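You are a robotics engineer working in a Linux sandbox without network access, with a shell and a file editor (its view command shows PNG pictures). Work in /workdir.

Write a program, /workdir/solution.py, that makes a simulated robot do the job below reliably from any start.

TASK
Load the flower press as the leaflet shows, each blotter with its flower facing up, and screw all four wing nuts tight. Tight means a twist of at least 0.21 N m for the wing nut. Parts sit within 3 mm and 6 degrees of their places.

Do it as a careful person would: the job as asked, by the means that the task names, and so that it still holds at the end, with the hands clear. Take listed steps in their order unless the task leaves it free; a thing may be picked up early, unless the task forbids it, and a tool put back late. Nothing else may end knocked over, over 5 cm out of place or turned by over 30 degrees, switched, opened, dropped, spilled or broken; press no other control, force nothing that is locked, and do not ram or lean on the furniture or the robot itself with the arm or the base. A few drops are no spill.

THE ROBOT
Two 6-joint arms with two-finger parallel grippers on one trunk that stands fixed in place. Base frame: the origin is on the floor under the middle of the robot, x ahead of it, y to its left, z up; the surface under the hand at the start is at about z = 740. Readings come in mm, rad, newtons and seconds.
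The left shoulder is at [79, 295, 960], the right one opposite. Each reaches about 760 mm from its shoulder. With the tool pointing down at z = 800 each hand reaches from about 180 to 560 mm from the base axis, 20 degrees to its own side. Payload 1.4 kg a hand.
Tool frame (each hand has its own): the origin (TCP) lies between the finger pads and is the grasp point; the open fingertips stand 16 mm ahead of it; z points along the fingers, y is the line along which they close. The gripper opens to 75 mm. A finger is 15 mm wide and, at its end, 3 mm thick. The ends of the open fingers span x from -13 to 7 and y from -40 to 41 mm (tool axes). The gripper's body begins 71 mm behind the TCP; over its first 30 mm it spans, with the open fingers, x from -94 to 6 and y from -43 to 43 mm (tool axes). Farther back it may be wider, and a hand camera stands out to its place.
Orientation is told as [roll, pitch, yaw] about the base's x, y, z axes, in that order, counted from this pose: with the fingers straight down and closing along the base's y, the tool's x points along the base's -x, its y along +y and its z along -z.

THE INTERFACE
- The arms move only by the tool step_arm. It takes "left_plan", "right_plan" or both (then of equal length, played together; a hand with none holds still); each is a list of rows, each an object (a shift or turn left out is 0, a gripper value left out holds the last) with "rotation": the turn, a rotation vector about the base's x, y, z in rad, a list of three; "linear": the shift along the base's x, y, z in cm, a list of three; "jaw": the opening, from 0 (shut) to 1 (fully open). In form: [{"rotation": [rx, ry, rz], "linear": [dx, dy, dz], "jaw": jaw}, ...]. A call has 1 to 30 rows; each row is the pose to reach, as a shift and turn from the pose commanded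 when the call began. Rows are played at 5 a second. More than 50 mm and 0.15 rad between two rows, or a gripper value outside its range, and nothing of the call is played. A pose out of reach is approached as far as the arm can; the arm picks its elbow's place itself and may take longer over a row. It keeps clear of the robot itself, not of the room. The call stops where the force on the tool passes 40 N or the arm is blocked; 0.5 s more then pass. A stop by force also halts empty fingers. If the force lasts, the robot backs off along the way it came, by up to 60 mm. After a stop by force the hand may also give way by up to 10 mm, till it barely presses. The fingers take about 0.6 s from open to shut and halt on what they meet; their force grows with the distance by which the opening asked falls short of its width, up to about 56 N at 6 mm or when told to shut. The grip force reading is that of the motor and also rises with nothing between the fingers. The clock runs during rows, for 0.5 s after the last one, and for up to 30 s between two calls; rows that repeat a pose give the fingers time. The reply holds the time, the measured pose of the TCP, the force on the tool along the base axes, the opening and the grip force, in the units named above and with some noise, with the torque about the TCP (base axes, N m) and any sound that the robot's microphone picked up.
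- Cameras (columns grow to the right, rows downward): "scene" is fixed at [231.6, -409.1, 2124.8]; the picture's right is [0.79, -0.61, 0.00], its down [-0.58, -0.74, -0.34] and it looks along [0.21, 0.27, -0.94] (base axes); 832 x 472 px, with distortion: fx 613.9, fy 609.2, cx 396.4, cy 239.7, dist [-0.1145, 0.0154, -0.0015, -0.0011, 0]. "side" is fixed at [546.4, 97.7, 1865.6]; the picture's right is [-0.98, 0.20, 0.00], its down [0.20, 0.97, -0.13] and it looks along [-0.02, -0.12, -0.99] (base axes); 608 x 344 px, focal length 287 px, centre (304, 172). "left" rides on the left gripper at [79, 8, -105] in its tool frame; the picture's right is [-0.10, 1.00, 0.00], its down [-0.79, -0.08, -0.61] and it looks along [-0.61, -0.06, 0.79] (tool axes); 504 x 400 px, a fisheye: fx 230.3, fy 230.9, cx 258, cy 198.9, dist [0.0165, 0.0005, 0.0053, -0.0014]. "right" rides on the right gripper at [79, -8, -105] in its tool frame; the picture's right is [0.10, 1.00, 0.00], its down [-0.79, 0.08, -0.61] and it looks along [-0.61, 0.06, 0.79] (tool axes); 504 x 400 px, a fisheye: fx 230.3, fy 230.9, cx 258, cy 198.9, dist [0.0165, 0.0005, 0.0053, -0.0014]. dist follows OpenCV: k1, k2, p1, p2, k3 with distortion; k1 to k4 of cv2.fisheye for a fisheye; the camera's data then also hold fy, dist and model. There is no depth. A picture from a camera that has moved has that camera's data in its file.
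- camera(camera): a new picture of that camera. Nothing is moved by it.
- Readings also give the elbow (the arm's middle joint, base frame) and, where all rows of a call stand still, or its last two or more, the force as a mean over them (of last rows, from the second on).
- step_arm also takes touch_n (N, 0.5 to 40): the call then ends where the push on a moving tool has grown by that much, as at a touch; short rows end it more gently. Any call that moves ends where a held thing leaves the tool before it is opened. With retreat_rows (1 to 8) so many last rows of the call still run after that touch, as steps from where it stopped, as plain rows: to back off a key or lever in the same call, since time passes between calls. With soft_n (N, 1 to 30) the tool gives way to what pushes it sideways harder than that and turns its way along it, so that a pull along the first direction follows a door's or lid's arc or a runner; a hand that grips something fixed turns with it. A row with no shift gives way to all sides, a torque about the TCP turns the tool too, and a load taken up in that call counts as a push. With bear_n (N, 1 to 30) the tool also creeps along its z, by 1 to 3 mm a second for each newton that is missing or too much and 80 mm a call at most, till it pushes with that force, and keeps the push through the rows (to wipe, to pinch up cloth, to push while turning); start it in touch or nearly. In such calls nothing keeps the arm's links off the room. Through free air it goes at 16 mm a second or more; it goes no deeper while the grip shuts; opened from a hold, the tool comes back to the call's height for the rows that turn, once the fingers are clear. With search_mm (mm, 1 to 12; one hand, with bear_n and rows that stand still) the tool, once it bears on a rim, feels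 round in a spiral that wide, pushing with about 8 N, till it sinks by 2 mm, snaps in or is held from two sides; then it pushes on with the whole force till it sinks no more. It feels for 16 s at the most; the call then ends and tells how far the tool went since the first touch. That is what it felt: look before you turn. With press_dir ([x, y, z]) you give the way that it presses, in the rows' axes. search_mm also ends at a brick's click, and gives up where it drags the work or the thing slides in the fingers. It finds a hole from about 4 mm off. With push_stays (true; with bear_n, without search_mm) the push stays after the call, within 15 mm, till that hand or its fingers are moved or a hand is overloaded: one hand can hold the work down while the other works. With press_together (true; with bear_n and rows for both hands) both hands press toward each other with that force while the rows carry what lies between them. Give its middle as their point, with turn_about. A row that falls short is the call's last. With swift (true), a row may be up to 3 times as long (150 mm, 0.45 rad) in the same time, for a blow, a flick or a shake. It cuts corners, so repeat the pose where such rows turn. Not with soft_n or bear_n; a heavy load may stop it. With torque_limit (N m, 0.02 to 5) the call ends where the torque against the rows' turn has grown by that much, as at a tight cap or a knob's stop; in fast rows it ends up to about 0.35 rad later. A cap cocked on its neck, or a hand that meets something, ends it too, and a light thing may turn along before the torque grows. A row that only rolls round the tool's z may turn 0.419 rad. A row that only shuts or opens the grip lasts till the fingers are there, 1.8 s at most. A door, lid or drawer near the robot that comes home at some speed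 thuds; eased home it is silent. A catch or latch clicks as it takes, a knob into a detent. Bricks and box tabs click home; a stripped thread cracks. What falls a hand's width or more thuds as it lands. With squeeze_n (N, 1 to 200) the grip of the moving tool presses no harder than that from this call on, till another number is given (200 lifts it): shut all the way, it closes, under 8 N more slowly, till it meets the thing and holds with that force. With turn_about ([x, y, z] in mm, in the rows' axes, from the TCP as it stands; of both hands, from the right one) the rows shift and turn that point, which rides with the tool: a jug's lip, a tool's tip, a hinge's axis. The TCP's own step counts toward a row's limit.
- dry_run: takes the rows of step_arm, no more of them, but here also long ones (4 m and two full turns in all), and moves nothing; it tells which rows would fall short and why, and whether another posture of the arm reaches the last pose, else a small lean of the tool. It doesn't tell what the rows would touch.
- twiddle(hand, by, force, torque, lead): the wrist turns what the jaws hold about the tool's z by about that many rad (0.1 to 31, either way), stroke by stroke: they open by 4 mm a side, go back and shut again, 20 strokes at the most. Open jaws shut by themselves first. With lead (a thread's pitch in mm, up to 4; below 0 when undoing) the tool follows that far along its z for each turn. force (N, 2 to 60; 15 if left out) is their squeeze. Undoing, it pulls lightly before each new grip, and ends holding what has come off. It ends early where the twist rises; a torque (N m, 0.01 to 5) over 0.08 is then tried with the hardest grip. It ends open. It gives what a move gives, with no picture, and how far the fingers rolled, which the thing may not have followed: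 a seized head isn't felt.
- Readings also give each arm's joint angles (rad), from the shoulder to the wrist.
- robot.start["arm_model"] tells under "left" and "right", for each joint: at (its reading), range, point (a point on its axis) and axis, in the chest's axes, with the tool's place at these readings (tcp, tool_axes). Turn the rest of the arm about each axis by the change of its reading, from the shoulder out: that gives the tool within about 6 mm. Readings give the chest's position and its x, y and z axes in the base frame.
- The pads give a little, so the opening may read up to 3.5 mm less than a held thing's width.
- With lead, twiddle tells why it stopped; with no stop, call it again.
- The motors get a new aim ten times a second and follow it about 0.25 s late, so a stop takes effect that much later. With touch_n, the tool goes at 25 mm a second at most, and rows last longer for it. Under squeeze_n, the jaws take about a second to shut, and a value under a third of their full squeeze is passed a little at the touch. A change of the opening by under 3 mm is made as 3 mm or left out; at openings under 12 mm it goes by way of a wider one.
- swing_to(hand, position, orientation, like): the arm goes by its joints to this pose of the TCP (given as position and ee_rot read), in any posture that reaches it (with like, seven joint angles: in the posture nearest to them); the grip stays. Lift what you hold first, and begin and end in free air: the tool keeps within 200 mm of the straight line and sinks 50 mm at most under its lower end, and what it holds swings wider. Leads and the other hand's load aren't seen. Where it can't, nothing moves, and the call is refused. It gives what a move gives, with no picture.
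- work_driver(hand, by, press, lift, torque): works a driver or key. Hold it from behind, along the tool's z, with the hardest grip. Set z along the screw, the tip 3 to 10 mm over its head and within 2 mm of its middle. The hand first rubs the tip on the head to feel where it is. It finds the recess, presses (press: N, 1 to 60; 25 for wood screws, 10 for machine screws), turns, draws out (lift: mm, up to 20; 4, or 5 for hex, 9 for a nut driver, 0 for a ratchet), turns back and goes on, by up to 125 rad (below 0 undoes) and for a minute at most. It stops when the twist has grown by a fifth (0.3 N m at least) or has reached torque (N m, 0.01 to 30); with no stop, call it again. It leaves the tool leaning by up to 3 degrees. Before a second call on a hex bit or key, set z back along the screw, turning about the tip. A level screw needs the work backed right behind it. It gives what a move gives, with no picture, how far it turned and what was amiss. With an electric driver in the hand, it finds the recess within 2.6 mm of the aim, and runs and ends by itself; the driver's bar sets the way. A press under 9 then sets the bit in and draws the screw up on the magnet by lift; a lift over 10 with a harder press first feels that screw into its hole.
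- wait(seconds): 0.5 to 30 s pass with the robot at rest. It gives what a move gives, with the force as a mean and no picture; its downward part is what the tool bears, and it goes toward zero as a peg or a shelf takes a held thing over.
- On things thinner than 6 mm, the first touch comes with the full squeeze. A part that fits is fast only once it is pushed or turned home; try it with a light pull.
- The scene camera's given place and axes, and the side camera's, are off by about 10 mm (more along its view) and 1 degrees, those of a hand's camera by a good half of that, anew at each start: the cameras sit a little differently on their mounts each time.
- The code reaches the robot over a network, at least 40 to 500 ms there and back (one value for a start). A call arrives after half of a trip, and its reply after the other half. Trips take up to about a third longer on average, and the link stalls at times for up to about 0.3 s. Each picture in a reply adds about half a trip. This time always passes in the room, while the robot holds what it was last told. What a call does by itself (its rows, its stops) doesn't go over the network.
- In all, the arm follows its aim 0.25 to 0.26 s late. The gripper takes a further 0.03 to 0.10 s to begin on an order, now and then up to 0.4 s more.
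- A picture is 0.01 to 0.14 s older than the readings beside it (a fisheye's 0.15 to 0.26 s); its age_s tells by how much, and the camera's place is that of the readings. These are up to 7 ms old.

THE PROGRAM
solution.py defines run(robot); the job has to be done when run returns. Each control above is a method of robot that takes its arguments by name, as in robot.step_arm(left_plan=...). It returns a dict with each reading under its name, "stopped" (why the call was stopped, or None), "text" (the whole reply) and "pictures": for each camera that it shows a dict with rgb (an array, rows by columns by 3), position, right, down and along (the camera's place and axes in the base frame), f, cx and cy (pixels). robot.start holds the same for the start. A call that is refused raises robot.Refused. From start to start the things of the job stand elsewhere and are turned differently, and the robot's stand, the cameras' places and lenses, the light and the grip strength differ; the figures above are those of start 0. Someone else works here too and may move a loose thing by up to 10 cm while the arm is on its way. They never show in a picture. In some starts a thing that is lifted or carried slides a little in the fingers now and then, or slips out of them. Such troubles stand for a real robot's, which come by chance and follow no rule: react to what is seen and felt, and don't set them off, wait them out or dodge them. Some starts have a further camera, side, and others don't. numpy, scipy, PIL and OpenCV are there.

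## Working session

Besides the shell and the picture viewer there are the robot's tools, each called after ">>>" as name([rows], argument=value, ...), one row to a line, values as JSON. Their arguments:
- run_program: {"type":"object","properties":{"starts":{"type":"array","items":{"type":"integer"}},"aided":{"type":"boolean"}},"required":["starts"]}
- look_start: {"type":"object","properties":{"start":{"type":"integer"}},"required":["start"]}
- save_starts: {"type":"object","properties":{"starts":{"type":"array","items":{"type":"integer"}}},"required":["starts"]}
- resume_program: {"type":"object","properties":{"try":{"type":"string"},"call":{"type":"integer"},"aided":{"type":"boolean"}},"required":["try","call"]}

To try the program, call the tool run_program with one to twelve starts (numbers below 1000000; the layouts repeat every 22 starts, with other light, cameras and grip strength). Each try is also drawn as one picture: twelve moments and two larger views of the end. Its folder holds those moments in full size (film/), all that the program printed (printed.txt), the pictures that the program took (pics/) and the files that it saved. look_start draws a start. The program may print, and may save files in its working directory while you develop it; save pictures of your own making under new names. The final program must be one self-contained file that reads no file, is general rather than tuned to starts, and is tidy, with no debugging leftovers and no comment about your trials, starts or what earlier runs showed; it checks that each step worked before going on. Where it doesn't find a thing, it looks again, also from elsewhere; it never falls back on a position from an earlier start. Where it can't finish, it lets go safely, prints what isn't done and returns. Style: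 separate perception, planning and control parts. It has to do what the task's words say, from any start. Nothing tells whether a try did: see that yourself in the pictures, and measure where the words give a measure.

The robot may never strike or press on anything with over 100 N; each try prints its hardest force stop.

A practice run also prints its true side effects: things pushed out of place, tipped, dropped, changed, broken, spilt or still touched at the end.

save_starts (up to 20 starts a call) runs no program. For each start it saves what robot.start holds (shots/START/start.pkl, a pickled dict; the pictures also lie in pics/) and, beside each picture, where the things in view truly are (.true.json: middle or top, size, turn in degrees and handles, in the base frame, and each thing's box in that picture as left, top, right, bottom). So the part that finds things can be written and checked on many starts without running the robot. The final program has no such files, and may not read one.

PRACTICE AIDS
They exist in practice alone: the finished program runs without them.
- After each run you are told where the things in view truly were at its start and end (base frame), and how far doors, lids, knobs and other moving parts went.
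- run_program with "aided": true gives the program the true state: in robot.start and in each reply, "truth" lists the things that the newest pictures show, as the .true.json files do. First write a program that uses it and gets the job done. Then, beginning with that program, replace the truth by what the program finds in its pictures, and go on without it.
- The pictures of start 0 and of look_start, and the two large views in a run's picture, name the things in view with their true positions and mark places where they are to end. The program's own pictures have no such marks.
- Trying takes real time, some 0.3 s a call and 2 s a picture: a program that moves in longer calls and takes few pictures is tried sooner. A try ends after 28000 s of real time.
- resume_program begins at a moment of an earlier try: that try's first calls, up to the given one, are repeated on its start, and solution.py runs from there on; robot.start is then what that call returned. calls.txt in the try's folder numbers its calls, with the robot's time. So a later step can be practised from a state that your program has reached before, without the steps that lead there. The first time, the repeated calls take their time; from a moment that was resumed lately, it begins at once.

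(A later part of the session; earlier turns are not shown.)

```bash
cd /workdir && cat src/p3_*.py
```

```text
# ======================================================================================
# Perception: one estimate of the arms' errors and of all the things, refined by every picture
# ======================================================================================

class Arm:
    """An arm's kinematics, and the learned difference between its readings and where the tool truly is."""

    # Rows: joint offsets, sag per N m, backlash, twist of the arm's root, twist of the tool, and what is
    # left over at the present posture.
    EXPECTED = np.array([[0] * 6, [0, 0.6e-3, 1e-3, 5e-3, 2e-3, 0], [-1.7e-3, -0.3e-3, 0.2e-3, 0.2e-3, -0.3e-3, -0.5e-3],
                         [0, 0, 0, 0, -0.012, 0], [0] * 6, [0] * 6], float)
    DEVIATION = np.array([[0.012, 0.02, 0.015, 0.05, 0.035, 0.05], [1e-5, 1e-3, 1e-3, 3e-3, 3e-3, 1e-5],
                          [0.6e-3, 0.3e-3, 0.3e-3, 0.3e-3, 0.5e-3, 0.4e-3], [9, 9, 9, 0.005, 0.012, 0.005],
                          [1.5, 1.5, 2.0, 0.006, 0.006, 0.006], [0.5, 0.5, 0.5, 0.0015, 0.0015, 0.0015]])
    LINK_WEIGHTS = np.array([0.0, 12.8, 9.8, 3.9, 3.9, 5.9])
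    NEAREST_WRIST_X = 232.0
    carrier, found = None, True

    def __init__(self, model, chest, block):
        joints = [index for index, axis in enumerate(model["axis"]) if np.any(axis)]
        self.at, self.limits = np.array(model["at"])[joints], np.array(model["range"])[joints]
        self.points, self.axes = np.array(model["point"])[joints] + chest, unit(np.array(model["axis"])[joints])
        self.tool_at = squared_up(make_pose(np.array(model["tcp"]) + chest, np.array(model["tool_axes"]).T))
        self.block, self.errors = block, self.EXPECTED.copy()
        self.angles, self.slack = self.at.copy(), np.zeros(6)
        self.opening, self.mount, self.table_colour = FULL_OPENING, None, None
        self.pose = self.true_pose(self.angles)
        self._lay_out()

    def forward(self, angles):
        """The tool's pose and the joints' points and axes at these angles."""
        moved, points, axes = np.eye(4), [], []
        for point, axis, change in zip(self.points, self.axes, angles - self.at):
            points.append(apply(moved, point))
            axes.append(moved[:3, :3] @ axis)
            rotation = turn(axis * change)
            moved = moved @ make_pose(point - rotation @ point, rotation)
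        return moved @ self.tool_at, np.array(points), np.array(axes)

    def _lay_out(self):
        """Measures the links with the arm straight ahead and the tool down, for the inverse kinematics."""
        angles = self.at.copy()
        for _ in range(6):
            tool, points, axes = self.forward(angles)
            angles[0] += np.arctan2(axes[1, 0], axes[1, 1]) * axes[0, 2]
            angles[3:] += np.linalg.solve(axes[3:].T, turn_between(tool, TOOL_DOWN)) * (abs(axes[1, 0]) < 1e-3)
        wrist = points[5] + axes[5] * (axes[5] @ (points[4] - points[5]))
        self.straight, self.senses = angles, np.sign(axes.sum(1))
        self.wrist_in_tool = apply(inverse(tool), wrist)
        in_plane = np.vstack([points[:4], wrist]) @ [1, 0, -1j]
        self.links = np.diff(in_plane)

    def inverse(self, pose):
        """Angles that put the tool at the pose, and the room left to the limits (below 0: out of reach)."""
        wrist = apply(pose, self.wrist_in_tool) - self.points[0]
        bearing = np.arctan2(wrist[1], wrist[0])
        pitch, roll, spin = Rotation.from_matrix(turn(-UP * bearing) @ pose[:3, :3] @ TOOL_DOWN).as_euler("YXZ")
        root, upper, lower, last = self.links
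        span = np.hypot(*wrist[:2]) - 1j * wrist[2] - root - last * np.exp(1j * pitch)
        cosine = (abs(span) ** 2 - abs(upper) ** 2 - abs(lower) ** 2) / (2 * abs(upper * lower))
        elbow = np.arccos(np.clip(cosine, -1, 1)) - np.angle(lower / upper)
        shoulder = np.angle(span / (upper + lower * np.exp(1j * elbow)))
        angles = self.straight + self.senses * [bearing, shoulder, elbow, pitch - shoulder - elbow, roll, spin]
        stretch = (abs(upper) + abs(lower) - abs(span)) / 200
        return angles, min(stretch, (angles - self.limits[:, 0]).min(), (self.limits[:, 1] - angles).min())

    def deflection(self, angles):
        """How far each joint truly stands from its reading."""
        tool, points, axes = self.forward(angles)
        middles = np.array([points[0], points[1:3].mean(0), points[2:4].mean(0), points[4], points[5],
                            points[5] + 50 * tool[:3, 2]])
        levers = np.triu(np.ones((6, 6)))[..., None] * (middles[None] - points[:, None])
        torques = (np.cross(np.einsum("jlk,l->jk", levers, self.LINK_WEIGHTS), -UP) * axes).sum(1) / 1000
        return self.errors[0] + self.errors[1] * torques + self.errors[2] * self.slack

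    def _root_and_tip(self):
        root = make_pose(self.points[0])
        return nudged(root, self.errors[3]) @ inverse(root), nudged(np.eye(4), self.errors[4] + self.errors[5])

    def true_pose(self, angles):
        root, tip = self._root_and_tip()
        return root @ self.forward(angles + self.deflection(angles))[0] @ tip

    def angles_for(self, pose):
        """Readings at which the tool truly is at the pose, and the room left to the limits."""
        root, tip = self._root_and_tip()
        angles, room = self.inverse(inverse(root) @ pose @ inverse(tip))
        angles = angles - self.deflection(angles - self.errors[0])
        reading = self.forward(angles)[0]
        off_trunk = (apply(reading, self.wrist_in_tool)[0] - self.NEAREST_WRIST_X) / 200
        return angles, min(room, self.inverse(reading)[1], off_trunk)

    def room(self, *poses):
        return min(self.angles_for(pose)[1] for pose in poses)

    def set_angles(self, angles):
        self.slack = np.clip(self.slack + (angles - self.angles) / 0.003, -1, 1)
        self.angles = angles
        self.pose = self.true_pose(angles)

    @property
    def position(self):
        return self.pose[:3, 3]

    def shape(self):
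        return self.pose, hand_boxes(self.opening)

    def state(self):
        return self.errors

    def restore(self, state, change):
        self.errors = state + change.reshape(6, 6)
        self.pose = self.true_pose(self.angles)

    def twist_per_change(self):
        state, pose, columns = self.errors, self.pose, []
        for step in np.diag(self.DEVIATION.ravel() * 0.01):
            self.restore(state, step)
            columns.append(twist_between(pose, self.pose) / step.sum())
        self.errors, self.pose = state, pose
        return np.array(columns).T


class Scene:
    """The arms and the kit's things, with the joint covariance of all their states."""

    def __init__(self, start):
        self.covariance = np.zeros((0, 0))
        self.arms = {name: Arm(start["arm_model"][name], np.array(start["chest position"]),
                               self._new_block(Arm.DEVIATION.ravel())) for name in ("left", "right")}
        self.inventory = [Body(kind, self._new_block(np.zeros(6))) for kind in INVENTORY]
        self.base = self.inventory[INVENTORY.index("base")]
        self.members = [*self.arms.values(), *self.inventory]

    def _new_block(self, deviations):
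        size = len(self.covariance)
        self.covariance = np.pad(self.covariance, (0, len(deviations)))
        self.covariance[size:, size:] = np.diag(deviations ** 2)
        return slice(size, size + len(deviations))

    def known(self, *kinds):
        """The things whose place is known, of these kinds or of all."""
        return [body for body in self.inventory
                if all(link.found for link in body.chain()) and (body.kind in kinds or not kinds)]

    def missing(self, *kinds):
        return [body for body in self.inventory if not body.found and (body.kind in kinds or not kinds)]

    def loose(self, *kinds):
        """The known things that lie about, neither held nor part of the press."""
        return [body for body in self.known(*kinds) if body.carrier is None]

    def riding_on(self, carrier):
        """The body and all that has been put on it."""
        return [body for body in self.inventory if carrier in body.chain()]

    def relief(self, *left_out):
        return Relief([body for body in self.known() if body not in left_out and not isinstance(body.carrier, Arm)])

    def reset(self, body, pose, deviations, carrier=None):
        """Gives a body a new pose and carrier, with deviations in the carrier's axes, and forgets the old."""
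        body.put(pose, carrier)
        body.found, body.misses = True, 0
        body.freedom = np.maximum(deviations, spread(4, 4, 0.12, 0.08) if isinstance(carrier, Arm) else spread(4, 0, 0, 0.05))
        self.covariance[body.block] = self.covariance[:, body.block] = 0
        self.loosen(body, deviations)

    def loosen(self, body, deviations):
        self.covariance[body.block, body.block] += np.diag(np.square(deviations))

    def lose(self, body):
        body.put(body.pose, None)
        body.found, body.squash = False, 1.0

    def memento(self):
        return self.covariance.copy(), [member.state() for member in self.members]

    def go_back(self, memento, change=None):
        """Returns to an earlier estimate, with a change of its states if one is given."""
        self.covariance = memento[0].copy()
        change = np.zeros(len(self.covariance)) if change is None else change
        for member, state in zip(self.members, memento[1]):
            member.restore(state, change[member.block])

    def _impose(self, rows, surprise, deviations):
        gain = self.covariance @ rows.T @ np.linalg.inv(rows @ self.covariance @ rows.T + np.diag(np.square(deviations)))
        self.go_back(self.memento(), gain @ surprise)
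        self.covariance -= gain @ rows @ self.covariance

    def impose_height(self, body, point, height, deviation):
        """Takes in that a point of the body, given in its frame, is at this height."""
        place = apply(body.pose, point)
        rows = np.zeros((1, len(self.covariance)))
        rows[0, body.block] = np.r_[UP, np.cross(place - body.position, UP)] @ body.twist_per_change()
        self._impose(rows, [height - place[2]], [deviation])

    def impose_sighting(self, body, arm, pose, deviations):
        """Takes in a loose body's place and heading on the table, as reckoned from the arm."""
        rows, twists = np.zeros((6, len(self.covariance))), arm.twist_per_change()
        rows[:, body.block], rows[:, arm.block] = np.eye(6), -twists
        rows[:3, arm.block] -= np.cross(twists[3:].T, body.position - arm.position).T
        self._impose(rows[PLANAR], twist_between(body.pose, pose)[PLANAR], deviations[PLANAR])

    def sight(self, body, arm, pose, deviations):
        """Starts a loose body anew from a pose that is reckoned from the arm, and so shares its error."""
        self.reset(body, pose, deviations)
        self.loosen(body, spread(100, 0, 0, 1))
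        self.impose_sighting(body, arm, pose, np.maximum(deviations, 0.01))

    def arm_moved(self, arm, angles):
        """Takes new joint readings; what was learned for the old posture alone fades."""
        change = angles - arm.angles
        kept = 0.97 * np.exp(-np.linalg.norm(change) / 0.4) if np.abs(change).max() > 1.5e-3 else 1.0
        local = slice(arm.block.stop - 6, arm.block.stop)
        self.covariance[local] *= kept
        self.covariance[:, local] *= kept
        self.covariance[local, local] += np.diag((1 - kept ** 2) * Arm.DEVIATION[5] ** 2)
        arm.errors = arm.errors * np.array([1, 1, 1, 1, 1, kept])[:, None]
        arm.set_angles(angles)

    def unsettle(self, arm, times):
        """Allows for the arm being further off at its present posture than usual, as under a load."""
        local = slice(arm.block.stop - 6, arm.block.stop)
        self.covariance[local, local] += np.diag((times * Arm.DEVIATION[5]) ** 2)

    def blockers(self):
        return [(body.pose, body.boxes) for body in self.known()] + [arm.shape() for arm in self.arms.values()]

    def view_from(self, arm, picture):
        """The picture as a view, with its reference colour taken from the bare table in it."""
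        view = View(picture, arm.pose @ arm.mount, arm.table_colour)
        view.blockers = self.blockers()
        across = np.arange(-260.0, 261.0, 13.0)
        points = grid(view.eye[0] + 60 + across, view.eye[1] + across, TABLE_Z).reshape(-1, 3)
        points = points[view.shows(view.project(points)) & (points[:, 0] > 220) & (points[:, 0] < 650)]
        points = points[view.unhidden(points + UP)]
        if len(points):
            colours = view.sample(view.project(points)[None])[0]
            colours = colours[view.likeness(colours, "wood", 1.3) > 0.3]
            if len(colours) > 40:
                view.table_colour = arm.table_colour = np.median(colours, axis=0)
        return view

    def absorb(self, view, arm, bodies, least_support=0.4):
        """Refines the estimate by these bodies' edges in the view, and notes how well each is borne out.

        The result is the share of the edges that the picture bears out; nothing changes if that is too low.
        """
        memento = self.memento()
        values, vectors = np.linalg.eigh(self.covariance)
        root = (vectors * np.sqrt(np.maximum(values, 0)))[:, values > 1e-14]
        size = root.shape[1]
        arm_twists = arm.twist_per_change()

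        def settle(guess):
            self.go_back(memento, root @ guess[:size])
            view.pose, view.blockers = arm.pose @ arm.mount, self.blockers()

        def linearise():
            """The probes, and how they move with the unknowns and with each body's blur and shift in this picture."""
            probes = lay_probes(view, bodies)
            if probes is None:
                return None, None
            motion, flaws = np.zeros((len(probes.points), len(root))), np.zeros((len(probes.points), 3 * len(bodies)))
            motion[:, arm.block] = -probes.motion(arm.position) @ arm_twists
            for index in np.unique(probes.owners):
                rows = probes.owners == index
                flaws[rows, 3 * index:3 * index + 3] = np.c_[np.full(rows.sum(), 0.4), 0.15 * probes.across[rows]]
                for link in bodies[index].chain():
                    twists = arm_twists if link is arm else link.twist_per_change()
                    motion[rows, link.block] += probes.motion(link.position)[rows] @ twists
            return probes, np.hstack([motion @ root, flaws])

        for body in bodies:
            body.seen = body.support = 0.0
        guess = np.zeros(size + 3 * len(bodies))
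        settle(guess)
        probes, motion = linearise()
        if probes is None:
            return 0.0
        doubt = np.percentile(np.linalg.norm(motion[:, :size], axis=1), 80)
        if doubt > 0.8:
            guess[:size] = probes.search(int(min(4 + 3 * doubt, 45))).best_guess(motion[:, :size])
        for scales in ((2.5, 1.8), (1.3, 1.0), (0.8, 0.7, 0.7)):
            settle(guess)
            probes, motion = linearise()
            if probes is None:
                settle(0 * guess)
                return 0.0
            probes.search(5)
            start = motion[:, :size] @ guess[:size]
            for scale in scales:
                targets, weights = probes.match(motion @ guess - start, scale)
                information = motion.T * weights @ motion + np.eye(len(guess))
                guess = np.linalg.solve(information, motion.T @ (weights * (targets + start)))

        weights = probes.match(motion @ guess - start, 1.5)[1]
        for body in bodies:
            own = np.array([body in other.chain() for other in bodies])[probes.owners]
            body.seen = probes.weight[own].sum()
            body.support = weights[own].sum() / max(body.seen, 1e-9)
        support = weights.sum() / probes.weight.sum()
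        settle(guess * (support >= least_support))
        if support >= least_support:
            self.covariance = root @ np.linalg.inv(information)[:size, :size] @ root.T
        return support
```

```bash
cd /workdir && cat src/p3b*.py
```

```text
# ======================================================================================
# Perception: finding the things whose place isn't known
# ======================================================================================

class Finder:
    """Brings views into the scene: follows the known things, drops those that are gone and finds missing ones.

    Each of its searches gives candidates for one kind of thing, as a pose and its deviations, the best first.
    """

    CELL = 2.5
    LEAST_SEEN, LEAST_SUPPORT = 10.0, 0.28

    def __init__(self, scene):
        self.scene = scene
        self.linked, self.found_by, self.inspected = False, {}, {}

    @staticmethod
    def _good_support(body):
        return {"tray": 0.5, "base": 0.42, "nut": 0.45}.get(body.kind, 0.65)

    def borne_out(self, body):
        """Whether the last view showed the body where it is thought to be."""
        return body.found and body.seen > self.LEAST_SEEN and body.support > self.LEAST_SUPPORT

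    def observe(self, view, arm, seek=()):
        """Takes in a view, and seeks the missing things of these kinds in it."""
        scene = self.scene
        for body in scene.loose():
            scene.loosen(body, spread(0.3, 0, 0, 0.003) if body is scene.base else spread(0.1, 0, 0, 0.0005))
        bodies = [body for body in scene.known() if self.linked or self.found_by[body] is arm]
        self._follow(view, arm, bodies)
        for body in bodies:
            if body.carrier in (None, arm) and body.seen > self.LEAST_SEEN and np.linalg.norm(body.position - view.eye) < 300:
                if body.support < self._good_support(body):
                    self._reconsider(view, arm, body)
                body.misses = body.misses + 1 if body.support < 0.22 else 0
                if body.misses >= 2 and body.carrier is None:
                    scene.lose(body)
        for kind in dict.fromkeys(INVENTORY):
            if kind in seek and scene.missing(kind):
                self._discover(view, arm, kind)

    def _follow(self, view, arm, bodies):
        """Fits the known things to the view; if they fit badly as a whole, the arm may be further off than thought."""
        scene, memento = self.scene, self.scene.memento()
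        support = scene.absorb(view, arm, bodies)
        if support < 0.5:
            scene.go_back(memento)
            scene.unsettle(arm, 8.0)
            if scene.absorb(view, arm, bodies, support + 0.1) < support + 0.1:
                scene.go_back(memento)
                scene.absorb(view, arm, bodies)

    def link(self, view, arm):
        """Ties the two arms' estimates together, by an observed view of the base that the other arm has found."""
        scene, memento = self.scene, self.scene.memento()
        for pose, deviations in self._search_base(view, arm):
            scene.impose_sighting(scene.base, arm, pose, deviations)
            self.linked = self._fit(view, arm, scene.base, self._good_support(scene.base))
        if not self.linked:
            scene.go_back(memento)

    def _fit(self, view, arm, body, least_support):
        return self.scene.absorb(view, arm, self.scene.riding_on(body), least_support) >= least_support and self.borne_out(body)

    def _reconsider(self, view, arm, body):
        """Tries other poses for a body that fits badly, and keeps one if it fits much better."""
        scene, memento, seen, support = self.scene, self.scene.memento(), body.seen, body.support
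        options = [(body.pose, body.freedom)]
        if body.carrier is None:
            body.found = False
            options += [option for option in self._search(view, arm, body.kind)
                        if np.linalg.norm(option[0][:3, 3] - body.position) < (130 if support < 0.22 else 40)][:1]
            body.found = True
        for pose, deviations in options[::-1]:
            if body.carrier:
                scene.loosen(body, deviations)
            else:
                scene.sight(body, arm, pose, deviations)
            if self._fit(view, arm, body, self._good_support(body) - 0.1) and body.support > support + 0.12:
                return
            scene.go_back(memento)
            view.pose, body.seen, body.support = arm.pose @ arm.mount, seen, support

    def _discover(self, view, arm, kind):
        new = list(zip(self.scene.missing(kind), self._search(view, arm, kind)))
        for body, (pose, deviations) in new:
            self.scene.sight(body, arm, pose, deviations)
            self.found_by[body] = arm
        for body, _ in new:
            if not self._fit(view, arm, body, self._good_support(body) - 0.15):
                self.scene.lose(body)

    def _search(self, view, arm, kind):
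        if kind == "tray":
            return self._search_tray(view, arm)
        if not self.scene.known("tray"):
            return []
        if kind == "base":
            return self._search_base(view, arm)
        return self._search_brass(view, arm, kind) if kind in BRASS else self._search_plates(view, arm, kind)

    def _in_bounds(self, position):
        """Whether a loose thing can be there; behind the trays stands the leaflet with its pictures of them."""
        trays = self.scene.known("tray")
        if len(trays) < 2:
            return all(np.abs(apply(inverse(trays[0].pose), position)[:2]) < [TRAY_X, TRAY_Y])
        xs, ys, _ = np.array([tray.position for tray in trays]).T
        return position[0] < xs.max() + TRAY_X + 60 and ys.min() - TRAY_Y - 110 < position[1] < ys.max() + TRAY_Y + 110

    def _unexplained(self, view, arm, kinds):
        """An image that is 1 where the picture shows neither the hand nor a known thing of these kinds."""
        image = view.past_hand(arm).copy()
        for body in self.scene.known(*kinds):
            for part in body.parts:
                outline = view.project(apply(body.pose, part))
                if np.ptp(outline, axis=0).max() < view.size[0]:
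                    fill_outline(image, outline, 0)
        return cv2.erode(image, np.ones((5, 5)))

    def _placements(self, view, marks, yaws, least):
        """Poses on the table, best first, at which weighted marks cover high values of their images.

        Each mark is an image, points at one height in the thing's frame, and their weights.
        """
        xs, ys = view.eye[0] + np.arange(-120, 400, self.CELL), view.eye[1] + np.arange(-380, 380, self.CELL)
        scores = np.zeros((len(yaws), len(xs), len(ys)), np.float32)
        for image, points, weights in marks:
            flat = view.sample(view.project(grid(xs, ys, TABLE_Z + points[0, 2])), image.astype(np.float32))
            half = int(np.linalg.norm(points[:, :2], axis=1).max() / self.CELL) + 1
            for score, yaw in zip(scores, yaws):
                kernel = np.zeros((2 * half + 1,) * 2, np.float32)
                cells = np.round((points @ turn(UP * yaw).T)[:, :2] / self.CELL).astype(int) + half
                np.add.at(kernel, tuple(cells.T), weights)
                score += cv2.filter2D(flat, -1, kernel, borderType=cv2.BORDER_CONSTANT)
        best = scores.max(0)
        while best.max() > least:
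            i, j = np.unravel_index(best.argmax(), best.shape)
            yield level_pose(xs[i], ys[j], TABLE_Z, yaws[scores[:, i, j].argmax()])
            best[max(i - 24, 0):i + 25, max(j - 16, 0):j + 17] = 0

    @staticmethod
    def _border_mark(image, edges, inward=4.0, outward=5.0):
        """A mark that rewards the image just inside the edges and penalises it just outside."""
        points = np.vstack([edges.points - inward * edges.outward, edges.points + outward * edges.outward])
        return image, points, np.repeat([1.0, -1.0], len(edges.points)) / len(edges.points)

    def _search_tray(self, view, arm):
        """Seeks a tray by its lining; the end with the small parts faces the robot's middle."""
        image = view.mask_of("lining") * self._unexplained(view, arm, ["tray"])
        mark = self._border_mark(image, Edges.rectangle(TRAY_X, TRAY_Y, TRAY_HEIGHT, "lining"), 6.0, 8.0)
        return [(pose @ level_pose(0, 0, 0, np.pi * (pose[1, 3] < 0)), spread(15, 0, 0, 0.06))
                for pose in itertools.islice(self._placements(view, [mark], np.arange(-0.3, 0.31, 0.025), 0.33), 1)]

    def _search_plates(self, view, arm, kind):
        """Seeks plates at the height of the trays, and once the press is in use at its heights too."""
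        image = (view.mask_of(kind) - 0.5) * self._unexplained(view, arm, [kind])
        for level in (TRAY_REST, 30.0, 50.0, STUD_TOP)[:4 if self.scene.base.found else 1]:
            edges = Edges.rectangle(PLATE_LENGTH / 2, PLATE_WIDTH / 2, level + THICKNESS[kind], kind)
            marks = [self._border_mark(image, edges), self._border_mark(image * 0.5, edges, 11.0, 9.0)]
            found = []
            for pose in self._placements(view, marks, np.arange(-1.56, 1.57, 0.06), 0.85) if (image > 0).sum() > 400 else ():
                if self._in_bounds(pose[:3, 3]):
                    pose, deviations = self._plate_at_rest(view, kind, raised(pose, level + underside(kind)))
                    if abs(pose[2, 3] - TABLE_Z - level - underside(kind)) < 16:
                        found.append((pose, deviations))
            if found:
                return found
        return []

    def _plate_at_rest(self, view, kind, pose):
        """A plate's pose, moved along the line of sight onto what bears it, and its deviations."""
        seated = view.on_level(pose[:3, 3], TABLE_Z + TRAY_REST + underside(kind))
        for tray in self.scene.known("tray"):
            x, y, _ = apply(inverse(tray.pose), seated)
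            if abs(x) < 12 and np.abs(y - PLATE_SEATS_Y).min() < 9 and abs(wrap(yaw_of(pose) - yaw_of(tray.pose), np.pi)) < 0.15:
                return make_pose(seated, pose[:3, :3]), spread(3, 0.1, 0.001, 0.05)
        under = grid(np.arange(4, PLATE_LENGTH - 3, 2), np.arange(4, PLATE_WIDTH - 3, 2), 0) - [PLATE_LENGTH / 2, PLATE_WIDTH / 2, 0]
        heights = self.scene.relief().height(apply(pose, under))
        position = view.on_level(pose[:3, 3], (heights.max() + np.percentile(heights, 90)) / 2 + underside(kind))
        deviations = spread(4, 0.2, 0.002, 0.05) if np.ptp(heights) < 1 else np.array([4, 4, 4, 0.2, 0.12, 0.05])
        return make_pose(position, pose[:3, :3]), deviations

    def _search_base(self, view, arm):
        """Seeks the base by its outline, and by its studs or the top plates on it."""
        base, free = self.scene.base, self._unexplained(view, arm, ["tray"])
        logs = cv2.GaussianBlur(np.log(view.rgb + 12), (0, 0), 1.0)
        edginess = np.clip(np.linalg.norm(np.dstack(np.gradient(logs, axis=(0, 1))), axis=2) / 0.05, 0, 1)
        marks = [self._border_mark(edginess * free, base.edges[0], 0.0, -9.0)]
        plates = sorted((body for body in self.scene.riding_on(base) if body.kind in PLATES), key=lambda body: body.local[2, 3])
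        tops = {body.local[1, 3] > 0: body for body in plates}.values()
        for top in tops:
            edges = Edges(apply(top.local, top.edges[0].points), top.edges[0].outward @ top.local[:3, :3].T, top.kind)
            marks.append(self._border_mark(view.mask_of(top.kind) * free / len(tops), edges))
        blueness = cv2.morphologyEx(logs[..., 2] - logs[..., 0], cv2.MORPH_TOPHAT, np.ones((17, 17)))
        steel = cv2.dilate(np.clip((blueness - 0.08) / 0.12, 0, 1), np.ones((3, 3)))
        for z in () if plates else np.linspace(BASE_HEIGHT + 6, STUD_TOP - 4, 4):
            studs = np.array([stud_tip(*stud) for stud in STUDS]) + UP * (z - STUD_TOP)
            marks.append((steel * free, np.vstack([studs, studs + [0, 12, 0], studs - [0, 12, 0]]), np.repeat([2, -1, -1], 4) / 32))
        placements = self._placements(view, marks, yaw_of(base.pose) + np.arange(-0.6, 0.61, 0.03), 0.75)
        return [(pose, spread(4, 0, 0, 0.04)) for pose in placements if self._in_bounds(pose[:3, 3])][:1]

    def _search_brass(self, view, arm, kind):
        evidence = self.brass_evidence(view, arm)
        blobs = cv2.morphologyEx((evidence > 0.3).astype(np.uint8), cv2.MORPH_CLOSE, np.ones((3, 3)))
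        _, _, statistics, centres = cv2.connectedComponentsWithStats(blobs)
        relief, found = self.scene.relief(), []
        for area, centre in zip(statistics[1:, cv2.CC_STAT_AREA], centres[1:]):
            line = view.eye + view.rays(centre) * np.arange(40.0, 330.0)[:, None]
            for spot in line[line[:, 2] < relief.height(line) + 6][:1]:
                if 50 < area * (np.linalg.norm(spot - view.eye) / view.focal[0]) ** 2 < 1200 and self._in_bounds(spot):
                    found.append(self.identify([(view, evidence)], spot))
        found = sorted((result for result in found if result[1] == kind and result[0] > 0.3), key=lambda result: -result[0])
        return [result[2:] for index, result in enumerate(found)
                if all(np.linalg.norm(result[2][:3, 3] - better[2][:3, 3]) > 12 for better in found[:index])]

    def brass_evidence(self, view, arm):
        """An image that is 1 on brass, below 0 on other things, and 0 on the hand, known brass and the yellow flower."""
        view.blockers = self.scene.blockers()
        return ((1.6 * view.likeness(view.rgb, "nut") - 0.6) * self._unexplained(view, arm, BRASS + ("yellow",))).astype(np.float32)

    def identify(self, sightings, spot):
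        """What brass thing lies near the spot and how, from views with their evidence: score, kind, pose, deviations."""
        cell = 0.8
        across = np.arange(-40, 41) * cell
        ground = float(np.median(self.scene.relief().height(spot + grid(across[32:49], across[32:49], 0))))
        plane = grid(spot[0] + across, spot[1] + across, ground + 6)
        patches = []
        for view, evidence in sightings:
            in_sight = view.unhidden((plane + 12 * unit(view.eye - plane)).reshape(-1, 3)).reshape(plane.shape[:2])
            patches.append(view.sample(view.project(plane), evidence) * in_sight)

        def overlap(kind, pose, slack):
            """The brass that the thing's outline explains at its best shift, that per area, and the shifted pose."""
            sums, area = 0, 0
            for (view, _), patch in zip(sightings, patches):
                stencil = np.zeros(patch.shape, np.float32)
                for part in BRASS_PARTS[kind]:
                    fill_outline(stencil, (view.on_level(apply(pose, part), ground + 6) - plane[0, 0])[:, 1::-1] / cell, 1.0)
                padded = cv2.copyMakeBorder(patch, *[slack] * 4, cv2.BORDER_CONSTANT)
                sums, area = sums + cv2.matchTemplate(padded, stencil, cv2.TM_CCORR), area + stencil.sum()
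            shift = (np.array(np.unravel_index(sums.argmax(), sums.shape)) - slack) * cell
            return sums.max(), sums.max() / max(area, 1), shifted(pose, np.r_[shift, 0])

        results = []
        for kind, pose, on_peg in self._brass_rests(spot, ground):
            explained, share, pose = overlap(kind, pose, 5 if on_peg else 14)
            deviations = spread(1.5, 0.1, 0.002, 0.15) if on_peg else spread(2, 1.0, 0.15, 0.15)
            deviations[5] *= kind == "nut"
            results.append((explained * (1.15 if on_peg else 1), share, kind, pose, deviations))
        return max(results, key=lambda result: result[0])[1:]

    def adopt(self, sightings, arm, spot, body):
        """Enters the missing body as what these views, the last of them the arm's present one, show at the spot."""
        share, kind, pose, deviations = self.identify(sightings, spot)
        if share < 0.25 or kind != body.kind:
            return False
        self.scene.sight(body, arm, pose, deviations * 0.6)
        self.scene.absorb(sightings[-1][0], arm, [body], self.LEAST_SUPPORT)
        self.inspected[body] = body.position
        return True

    def is_settled(self, body):
        """Whether a loose brass thing sits on a peg, or has been inspected where it lies."""
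        pegs = [apply(tray.pose, [x, SMALL_PARTS_Y, TRAY_REST]) for tray in self.scene.known("tray") for x in PEGS_X[body.kind]]
        places = (pegs if lean_of(body.pose) < 0.05 else []) + [self.inspected.get(body, np.zeros(3))]
        return np.linalg.norm(places - body.position, axis=1).min() < 4

    def find_wings(self, view, arm, nut):
        """Finds anew how a nut on its stud is turned; False if it isn't to be seen there."""
        scene, pose, fits = self.scene, nut.pose, []
        for yaw in np.arange(8) * np.pi / 8:
            memento = scene.memento()
            scene.reset(nut, pose @ level_pose(0, 0, 0, yaw), spread(0.15, 1.5, 0.003, 0.15), scene.base)
            scene.absorb(view, arm, [nut], 0.0)
            fits.append((nut.support, nut.seen, scene.memento()))
            scene.go_back(memento)
        nut.support, nut.seen, best = max(fits, key=lambda fit: fit[0])
        if self.borne_out(nut):
            scene.go_back(best)
        view.pose = arm.pose @ arm.mount
        return self.borne_out(nut)

    def _brass_rests(self, spot, ground):
        """The ways in which a washer or a nut can rest near the spot: kind, pose, and whether it is on its peg."""
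        yaws = np.arange(24) * np.pi / 12
        yield "washer", level_pose(*spot[:2], ground + underside("washer"), 0), False
        for lean, yaw in itertools.product(NUT_REST_LEANS, yaws):
            rotation = turn(UP * yaw) @ turn([0, lean, 0])
            yield "nut", make_pose([*spot[:2], ground - (np.vstack(BRASS_PARTS["nut"]) @ rotation[2]).min()], rotation), False
        for tray, kind in itertools.product(self.scene.known("tray"), BRASS):
            for peg in apply(tray.pose, [[x, SMALL_PARTS_Y, TRAY_REST + (kind == "washer")] for x in PEGS_X[kind]]):
                if np.linalg.norm(peg - spot) < 15:
                    yield from ((kind, level_pose(*peg, yaw), True) for yaw in yaws[:12 if kind == "nut" else 1])
```

```bash
cd /workdir && cat src/p4*.py src/p5*.py
```

```text
# ======================================================================================
# Planning: where parts belong, how to take them, where to put them, and the ways there
# ======================================================================================

TRAVEL_Z = 865.0
WORK_X = 335.0
LEAST_ROOM = 0.03
PITCHES = np.arange(-0.54, 0.67, 0.06)
SQUEEZE = {"felt": 6.0, "nut": 15.0}


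def leaflet_steps():
    """The parts in the leaflet's order, each with its seat in the base's frame."""
    steps, top = [], BASE_HEIGHT
    for layer in LAYERS:
        steps += [(kind, level_pose(0, stack * STUD_Y, top + underside(kind), 0)) for kind, stack in zip(layer, (1, -1))]
        top += THICKNESS[layer[0]]
    for kind in BRASS:
        steps += [(kind, level_pose(*stud_tip(*stud)[:2], top + underside(kind), 0)) for stud in STUDS]
        top += THICKNESS["washer"]
    return steps


def heading_of(pose):
    """The yaw at which a tool closes along the pose's y axis."""
    return np.arctan2(-pose[0, 1], pose[1, 1])


def lies_over(body):
    return body.kind == "nut" and lean_of(body.pose) > 0.5


def route(arm, goal):
    """Poses that take the tool to the goal: directly if it is near, else up, across by the joints and down."""
    twist = twist_between(arm.pose, goal)
    if np.linalg.norm(twist[:2]) < 20 and np.linalg.norm(twist[3:]) < 0.25:
        return [goal]

    def aloft(pose):
        return raised(pose, max(0.0, TRAVEL_Z - pose[2, 3]))

    first, last = (arm.angles_for(aloft(pose))[0] for pose in (arm.pose, goal))
    shares = np.linspace(0, 1, int(np.abs(last - first).max() / 0.12) + 2)
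    return [aloft(arm.true_pose(first + (last - first) * share)) for share in shares] + [goal]


def viewpoint(arm, point, distance, swing=0.0):
    """The most upright pose in reach that aims the tool at the point, turned aside by the swing; None if there is none."""
    bearing = np.arctan2(*(point - arm.points[0])[1::-1])
    for pitch in PITCHES[PITCHES > -0.01]:
        pose = tool_pose(point, 0.6 * bearing + swing, pitch) @ make_pose(-UP * distance)
        if arm.room(pose) > LEAST_ROOM:
            return pose
    return None


def finger_points(levels, openings):
    """Points, in the tool frame, that outline the fingers at these levels and openings."""
    return np.array([[x, side * (opening / 2 + depth), level]
                     for level, back, thickness in zip(levels, *finger_at(np.array(levels)))
                     for x in np.linspace(back, FINGER_FRONT, 5) for depth in (0, thickness)
                     for side in (-1, 1) for opening in openings])


@functools.lru_cache(maxsize=None)
def hand_points(opening, width):
    """Points on the fingertips as they close, and points on the rest of the hand and its camera."""
    rest = [finger_points([-10.0, -25.0, -40.0, -55.0], [opening]),
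            grid(np.linspace(-94, 6, 6), np.linspace(-43, 43, 5), -71).reshape(-1, 3),
            grid([50, 75, 100], [-30, 0, 30], -100).reshape(-1, 3)]
    return finger_points([16.0, 12.0, 7.0, 1.0], np.linspace(opening, width, 3)), np.vstack(rest)


def headroom(relief, pose, opening, width, within=2):
    """How far the hand at the pose is above all that stands within so many mm of its fingertips, or near the rest."""
    tips, rest = (apply(pose, points) for points in hand_points(round(opening), round(width)))
    return min((tips[:, 2] - relief.height(tips, within)).min(), (rest[:, 2] - relief.height(rest, 10)).min() - 6)


class Grasp:
    """A pinch on a body, told relative to it so that it follows the estimate.

    The pads close along the body's y turned by the heading. They meet it at pad_x in the tool frame, so
    deep from the fingertips; a plate is taken so far along from its middle.
    """

    def __init__(self, arm, body, heading, pitch, along=0.0, pad_x=0.0, slack=0.0, depth=0.0):
        self.arm, self.body, self.heading, self.pitch = arm, body, heading, pitch
        self.along, self.pad_x, self.slack, self.depth = along, pad_x, slack, depth
        self.follow()

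    def follow(self):
        """Takes in the body's present pose, and gives the tool's."""
        if self.body.kind in PLATES:
            self.line = self.body.pose @ level_pose(self.along, 0, 0, self.heading)
            self.contacts = apply(self.line, [[0, side * PLATE_WIDTH / 2, 0] for side in (-1, 1)])
        else:
            rotation, points = turn(UP * (heading_of(self.body.pose) + self.heading)), apply(self.body.pose, self.body.points)
            reaches = [side * points @ rotation[:, 1] for side in (-1, 1)]
            self.contacts = np.array([points[reach > reach.max() - 0.6].mean(0) for reach in reaches])
            self.line = make_pose(self.contacts.mean(0), rotation)
        self.width = (self.contacts[1] - self.contacts[0]) @ self.line[:3, 1]
        return self.pose

    @property
    def opening(self):
        return self.width + self.slack

    @property
    def pose(self):
        return self.line @ tool_pose(np.zeros(3), 0, self.pitch) @ make_pose([-self.pad_x, 0, self.depth - FINGER_TIP])

    def hold(self):
        """How far both contacts lie within the pads."""
        x, _, z = apply(inverse(self.pose), self.contacts).T
        return min((FINGER_TIP - z).min(), 1.5 * (FINGER_FRONT - x).min(), 1.5 * (x - finger_at(z)[0]).min())

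    def go_deep(self, relief, within):
        """Takes the greatest useful depth at which the hand is clear, and gives the share of it that holds."""
        wanted = {"washer": 4.0, "nut": 6.0}.get(self.body.kind) or underside(self.body.kind) + 2.5
        for self.depth in np.arange(wanted, 0.9, -0.75):
            if headroom(relief, self.pose, self.opening, self.width, within) > within / 8:
                return self.hold() / wanted
        return 0.0

    def lean_left(self):
        """The lean that the body keeps if the hand then pitches as far toward upright as it can."""
        x, _, z = self.pose[:3, :3].T @ self.body.pose[:3, 2]
        pitch = np.arctan2(-x, -z)
        return np.arccos(np.clip(np.hypot(x, z) * np.cos(pitch - np.clip(pitch, PITCHES[0], PITCHES[-1])), -1, 1))


def grasps_of(scene, body):
    """The grasps on the body that are in reach and clear of the other things, the best first."""
    relief, scored = scene.relief(body), []
    lying = lies_over(body)
    headings = np.arange(24) * np.pi / 12 if lying or body.kind == "washer" else (0.0, np.pi)
    alongs = (0.0, -14.0, 14.0, -28.0, 28.0, -42.0, 42.0) if body.kind in PLATES else (0.0,)
    pitches = PITCHES[::2] if len(headings) > 2 else PITCHES
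    for arm, heading, pitch, along in itertools.product(scene.arms.values(), headings, pitches, alongs):
        grasp = Grasp(arm, body, heading, pitch, along, depth=4.0)
        skew = np.linalg.norm(np.diff(apply(inverse(grasp.line), grasp.contacts)[:, 0])) / grasp.width
        room = arm.room(grasp.pose)
        if room < LEAST_ROOM or skew > 0.6 or arm.room(raised(grasp.pose, 40)) < 0:
            continue
        for pad_x, slack in itertools.product((0.0, 3.5 * np.sign(pitch)) if lying else (0.0,), (13.0, 7.0)):
            grasp = Grasp(arm, body, heading, pitch, along, pad_x, slack)
            roomy, tight = grasp.go_deep(relief, 4), grasp.go_deep(relief, 2)
            if tight > 0.2:
                score = 0.6 * roomy + 0.6 * tight + 0.03 * slack + 2 * min(room, 0.12) - 0.006 * abs(along) - 0.6 * skew
                score -= 0.5 * grasp.lean_left() + 0.1 * abs(pitch) if lying else 0.5 * abs(pitch)
                scored.append((score - 0.05 * abs(heading_of(grasp.pose)) + 1e-4 * body.position[1] * np.sign(arm.points[0, 1]), grasp))
    return [grasp for _, grasp in sorted(scored, key=lambda pair: -pair[0])]


def lying_on(scene, body):
    """The loose plates that rest on the body."""
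    points = apply(body.pose, grid(*(np.arange(low + 2, high - 1, 2) for low, high in body.boxes[0].T[:2]), 0))
    return [other for other in scene.loose(*PLATES) if other is not body and other.position[2] > body.position[2] + 1
            and (Relief([other]).height(points) > body.position[2]).mean() > 0.03]


def plan_loading(scene, body, seat):
    """A grasp with which one hand brings the body to the seat, and the seat turned to suit it; None if there is none."""
    if lies_over(body) or lying_on(scene, body):
        return None
    base = scene.base.pose
    if body.kind in PLATES:
        yaws = [np.pi * round(wrap(yaw_of(body.pose) - yaw_of(base)) / np.pi)]
    else:
        yaws = np.arange(24) * np.pi / 12
    seats = [seat @ level_pose(0, 0, 0, yaw) for yaw in yaws]
    for grasp in grasps_of(scene, body)[:150]:
        tools = [base @ turned @ inverse(body.pose) @ grasp.pose for turned in seats]
        rooms = np.array([grasp.arm.room(tool, raised(tool, 60)) for tool in tools])
        if rooms.max() > LEAST_ROOM:
            ease = np.minimum(rooms, 0.2) - 0.03 * np.abs([heading_of(tool) for tool in tools]) - (rooms <= LEAST_ROOM)
            return grasp, seats[ease.argmax()]
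    return None


def plan_putting_down(scene, arm, body, near, reserved):
    """A tool pose that sets the held body on bare table, as upright as can be and close to a point; None if there is none.

    Reserved are poses of the base that have to stay free.
    """
    relief = Relief([other for other in scene.known() if other is not body], [(pose, scene.base) for pose in reserved])
    table_edge = max(tray.position[0] for tray in scene.known("tray")) - 300
    spots = grid(np.arange(230, 460, 15.0), np.arange(-420, 421, 15.0), TABLE_Z).reshape(-1, 3)
    spots = spots[np.argsort(np.linalg.norm(spots[:, :2] - near, axis=1))]
    tools = [tool_pose(np.zeros(3), yaw, pitch) for yaw in np.arange(-9, 10) * np.pi / 12 for pitch in PITCHES]

    def awkwardness(tool):
        pose = tool @ body.local
        return lean_of(pose) + (0.3 * abs(yaw_of(pose)) if body.kind in PLATES else 0.04 * abs(wrap(heading_of(tool), np.pi)))

    for tool in sorted(tools, key=awkwardness)[:120]:
        lowest = min(apply(tool @ body.local, body.points)[:, 2].min(),
                     apply(tool, hand_points(round(arm.opening), round(arm.opening))[0])[:, 2].min())
        tool = shifted(tool, np.r_[-(tool @ body.local)[:2, 3], 1.5 - lowest])
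        footprint = apply(tool @ body.local, body.edges[0].points)
        places = spots[:, None] + footprint
        free = (relief.gap(places).min(1) > (22 if body.kind in PLATES else 45)) & (places[..., 0].min(1) > table_edge)
        for spot in spots[free][:60:4]:
            pose = shifted(tool, spot)
            if arm.room(pose, raised(pose, 50)) > LEAST_ROOM and headroom(relief, pose, arm.opening + 14, arm.opening) > 0:
                return pose
    return None


def base_outline(pose):
    return apply(pose, Edges.rectangle(BASE_LENGTH / 2, BASE_WIDTH / 2, 0, "wood").points)


def base_route(scene):
    """Poses along which the base slides out from between the trays to where the hands reach its studs from above."""
    trays, poses = Relief(scene.known("tray")), [scene.base.pose]

    def cost(pose):
        return 0.05 * abs(pose[1, 3]) + 25 * abs(yaw_of(pose)) - min(trays.gap(base_outline(pose)).min(), 16)

    for _ in range(60):
        (x, y), yaw = poses[-1][:2, 3], yaw_of(poses[-1])
        options = [level_pose(x + np.clip(WORK_X - x, -12, 12), y + shift, TABLE_Z, yaw + swing)
                   for shift in (0, -3, 3, -8, 8) for swing in (0, -0.02, 0.02)]
        best = min(options, key=cost)
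        if np.allclose(best, poses[-1]):
            break
        poses.append(best)
    return poses


def in_the_way(scene, poses):
    """The loose parts that the base would meet along these poses."""
    swept = Relief([], [(pose, scene.base) for pose in poses])
    return [body for body in scene.loose(*PLATES, *BRASS) if swept.gap(apply(body.pose, body.points)).min() < 4]


def plan_base_grip(scene, poses):
    """An arm, its tool's pose in the base's frame, and the openings to enter and to hold with; None if there is none.

    The fingers spread between the two near studs, or between the boards once these are on.
    """
    parts = scene.riding_on(scene.base)
    top = max([BASE_HEIGHT] + [body.local[2, 3] + underside(body.kind) for body in parts if body.kind in PLATES])
    if sum(body.kind == "board" for body in parts) == 2:
        point, inward, openings = [-20.0, 0, top], [3.0, 0, -7.0], (20.0, 38.0)
    else:
        point, inward, openings = [-HOLE_X, 0, STUD_TOP], [7.0, 0, min(6.0, STUD_TOP - top - 22)], (50.0, FULL_OPENING)
    arms = sorted(scene.arms.values(), key=lambda arm: abs(arm.points[0, 1] - scene.base.position[1]))
    for pitch, arm in itertools.product(PITCHES[PITCHES > -0.01], arms):
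        local = tool_pose(point, 0, pitch) @ make_pose(inward)
        if arm.room(raised(poses[0] @ local, 50), *(pose @ local for pose in poses[::3] + poses[-1:])) > LEAST_ROOM:
            return arm, local, openings
    return None


def turning_range(arm, point):
    """The lowest and the highest yaw between which the upright tool turns about the point."""
    yaws = np.arange(-3.1, 3.11, 0.05)
    runs, _ = ndimage.label([arm.room(tool_pose(point, yaw)) > 0.02 for yaw in yaws])
    longest = yaws[runs == np.bincount(runs, runs > 0).argmax()]
    return (longest[0], longest[-1]) if runs.any() else (0.0, 0.0)


def turning_arm(scene, stud):
    """The arm that turns a nut on this stud of the base best, and its range of yaws."""
    point = apply(scene.base.pose, stud_tip(*stud))
    ranges = [(arm, turning_range(arm, point)) for arm in scene.arms.values()]
    return max(ranges, key=lambda pair: min(np.ptp(pair[1]), 3.5) - 0.001 * abs(pair[0].points[0, 1] - point[1]))


# ======================================================================================
# Control: one hand's moves, grips and looks
# ======================================================================================

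class Setback(Exception):
    """A step didn't work as planned."""


class Hand:
    """Drives one arm by the poses its tool is truly to have, and feeds the scene with its readings and pictures."""

    ROWS_PER_CALL = 30

    def __init__(self, robot, finder, name):
        self.robot, self.finder, self.scene, self.name = robot, finder, finder.scene, name
        self.arm, self.side = self.scene.arms[name], 1 if name == "left" else -1
        self.take_in(robot.start)
        self.commanded, self.lag, self.view = self.reading, np.zeros(6), None
        picture = robot.start["pictures"][name]
        camera = make_pose(picture["position"], np.array([picture["right"], picture["down"], picture["along"]]).T)
        self.arm.mount = squared_up(inverse(self.reading) @ camera)

    @property
    def pose(self):
        return self.arm.pose

    @property
    def held(self):
        return next((body for body in self.scene.known() if body.carrier is self.arm), None)

    def take_in(self, reply):
        rotation = Rotation.from_euler("xyz", reply[self.name + "_ee_rot"]).as_matrix() @ TOOL_DOWN
        self.reading = make_pose(reply[self.name + "_position"], rotation)
        self.twist_torque = reply[self.name + "_torque"][2]
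        self.arm.opening = reply[self.name + "_width"]
        self.scene.arm_moved(self.arm, self.arm.inverse(self.reading)[0])

    def play(self, commands, opening=None, **options):
        """Plays poses, given as the readings they are to bring; False if a torque limit ended them."""
        for first in range(0, len(commands), self.ROWS_PER_CALL):
            part = commands[first:first + self.ROWS_PER_CALL]
            twists = [twist_between(self.commanded, command) for command in part]
            rows = [{"linear": (twist[:3] / 10).tolist(), "rotation": twist[3:].tolist()} for twist in twists]
            if opening is not None:
                rows[0]["jaw"] = float(np.clip(opening / FULL_OPENING, 0, 1))
            reply = self.robot.step_arm(**{self.name + "_plan": rows}, **options)
            self.take_in(reply)
            self.commanded = self.reading if reply["stopped"] else part[-1]
            if reply["stopped"] and "torque_limit" in options:
                return False
            if reply["stopped"]:
                raise Setback(f"the {self.name} hand stopped: {reply['stopped']}")
        return True

    def reading_for(self, pose):
        return self.arm.forward(self.arm.angles_for(pose)[0])[0]

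    def glide(self, ends, speeds, turn_rate=0.13, hold=3, **options):
        """Goes straight from command to command, at so many mm and rad a row, and holds still for the arm to come to rest."""
        commands = [self.commanded]
        for end, speed in zip(ends, np.broadcast_to(speeds, len(ends))):
            start = commands[-1]
            twist = twist_between(start, end)
            rows = int(np.ceil(max(np.linalg.norm(twist[:3]) / speed, np.linalg.norm(twist[3:]) / turn_rate, 1)))
            commands += [nudged(start, twist * (row + 1) / rows) for row in range(rows)]
        return self.play(commands[1:] + commands[-1:] * hold, **options)

    def move(self, *poses, speed=35.0, **options):
        return self.glide([self.reading_for(pose) for pose in poses], speed, **options)

    def travel(self, goal, **options):
        self.move(*route(self.arm, goal), **options)

    def shift(self, height, speed=12.0, **options):
        """Moves the command straight up or down."""
        self.glide([raised(self.commanded, height)], speed, **options)

    def descend(self, goal, speed=4.0, may_touch=False):
        """Comes down onto the pose from above, aiming off by the lag that the last descent left.

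        The joints' friction makes the arm end the same way whenever it comes the same way.
        """
        command = nudged(self.reading_for(goal), self.lag)
        run_up = [raised(command, 8)] * 3 if self.pose[2, 3] < goal[2, 3] + 5 else []
        self.glide(run_up + [command], [15.0] * len(run_up) + [speed])
        lag = twist_between(self.reading, self.commanded)
        lag[2] = self.lag[2] if may_touch else lag[2]
        self.lag = np.clip(lag, -spread(8, 7, 0.04, 0.04), spread(8, 16, 0.04, 0.04))

    def settle(self, goal, tolerance, speed=4.0):
        """Descends onto the pose until it is met; the distance that is left."""
        for _ in range(4):
            self.descend(goal, speed)
            miss = np.abs(self.pose[:3, 3] - goal[:3, 3]).max()
            if miss < tolerance:
                break
        return miss

    def stir(self, radius):
        """Leads the command round a widening level spiral and back, so that a pressed hole can find its stud."""
        shares = np.arange(1, 21) / 20
        circle = np.stack([np.cos(5 * np.pi * shares), np.sin(5 * np.pi * shares), 0 * shares], 1)
        self.play([shifted(self.commanded, radius * (0.4 + 0.6 * share) * way) for share, way in zip(shares, circle)]
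                  + [self.commanded] * 2)

    def set_opening(self, opening, squeeze=200.0):
        self.play([self.commanded] * 2, opening, squeeze_n=squeeze)

    def picture(self):
        return self.robot.camera(camera=self.name)["pictures"][self.name]

    def look(self, seek=()):
        if self.held:
            self.scene.loosen(self.held, spread(0.1, 0.15, 0.003, 0.003))
        if self.held and self.held.kind == "felt":
            self.held.squash = np.clip((self.arm.opening + 0.4) / PLATE_WIDTH, 0.7, 1)
        self.view = self.scene.view_from(self.arm, self.picture())
        self.finder.observe(self.view, self.arm, seek)

    def calibrate_camera(self):
        """Fits the camera's mount to pictures of the fingers; how well they bear it out."""
        shots = []
        for opening in (34.0, 46.0, 60.0, FULL_OPENING):
            self.set_opening(opening)
            shots.append((self.picture(), self.arm.opening))
        self.arm.mount, support = fit_mount(shots, self.arm.mount)
        return support


class Crew:
    """The two hands, of which one works while the other waits at its own side."""

    def __init__(self, robot, finder):
        self.hands = [Hand(robot, finder, name) for name in finder.scene.arms]

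    def call(self, arm):
        for hand in self.hands:
            if hand.arm is not arm and (hand.pose[1, 3] * hand.side < 290 or hand.pose[2, 3] < TRAVEL_Z - 15):
                self.park(hand)
        return next(hand for hand in self.hands if hand.arm is arm)

    @staticmethod
    def park(hand):
        hand.travel(tool_pose([310, 380 * hand.side, 930]))
```

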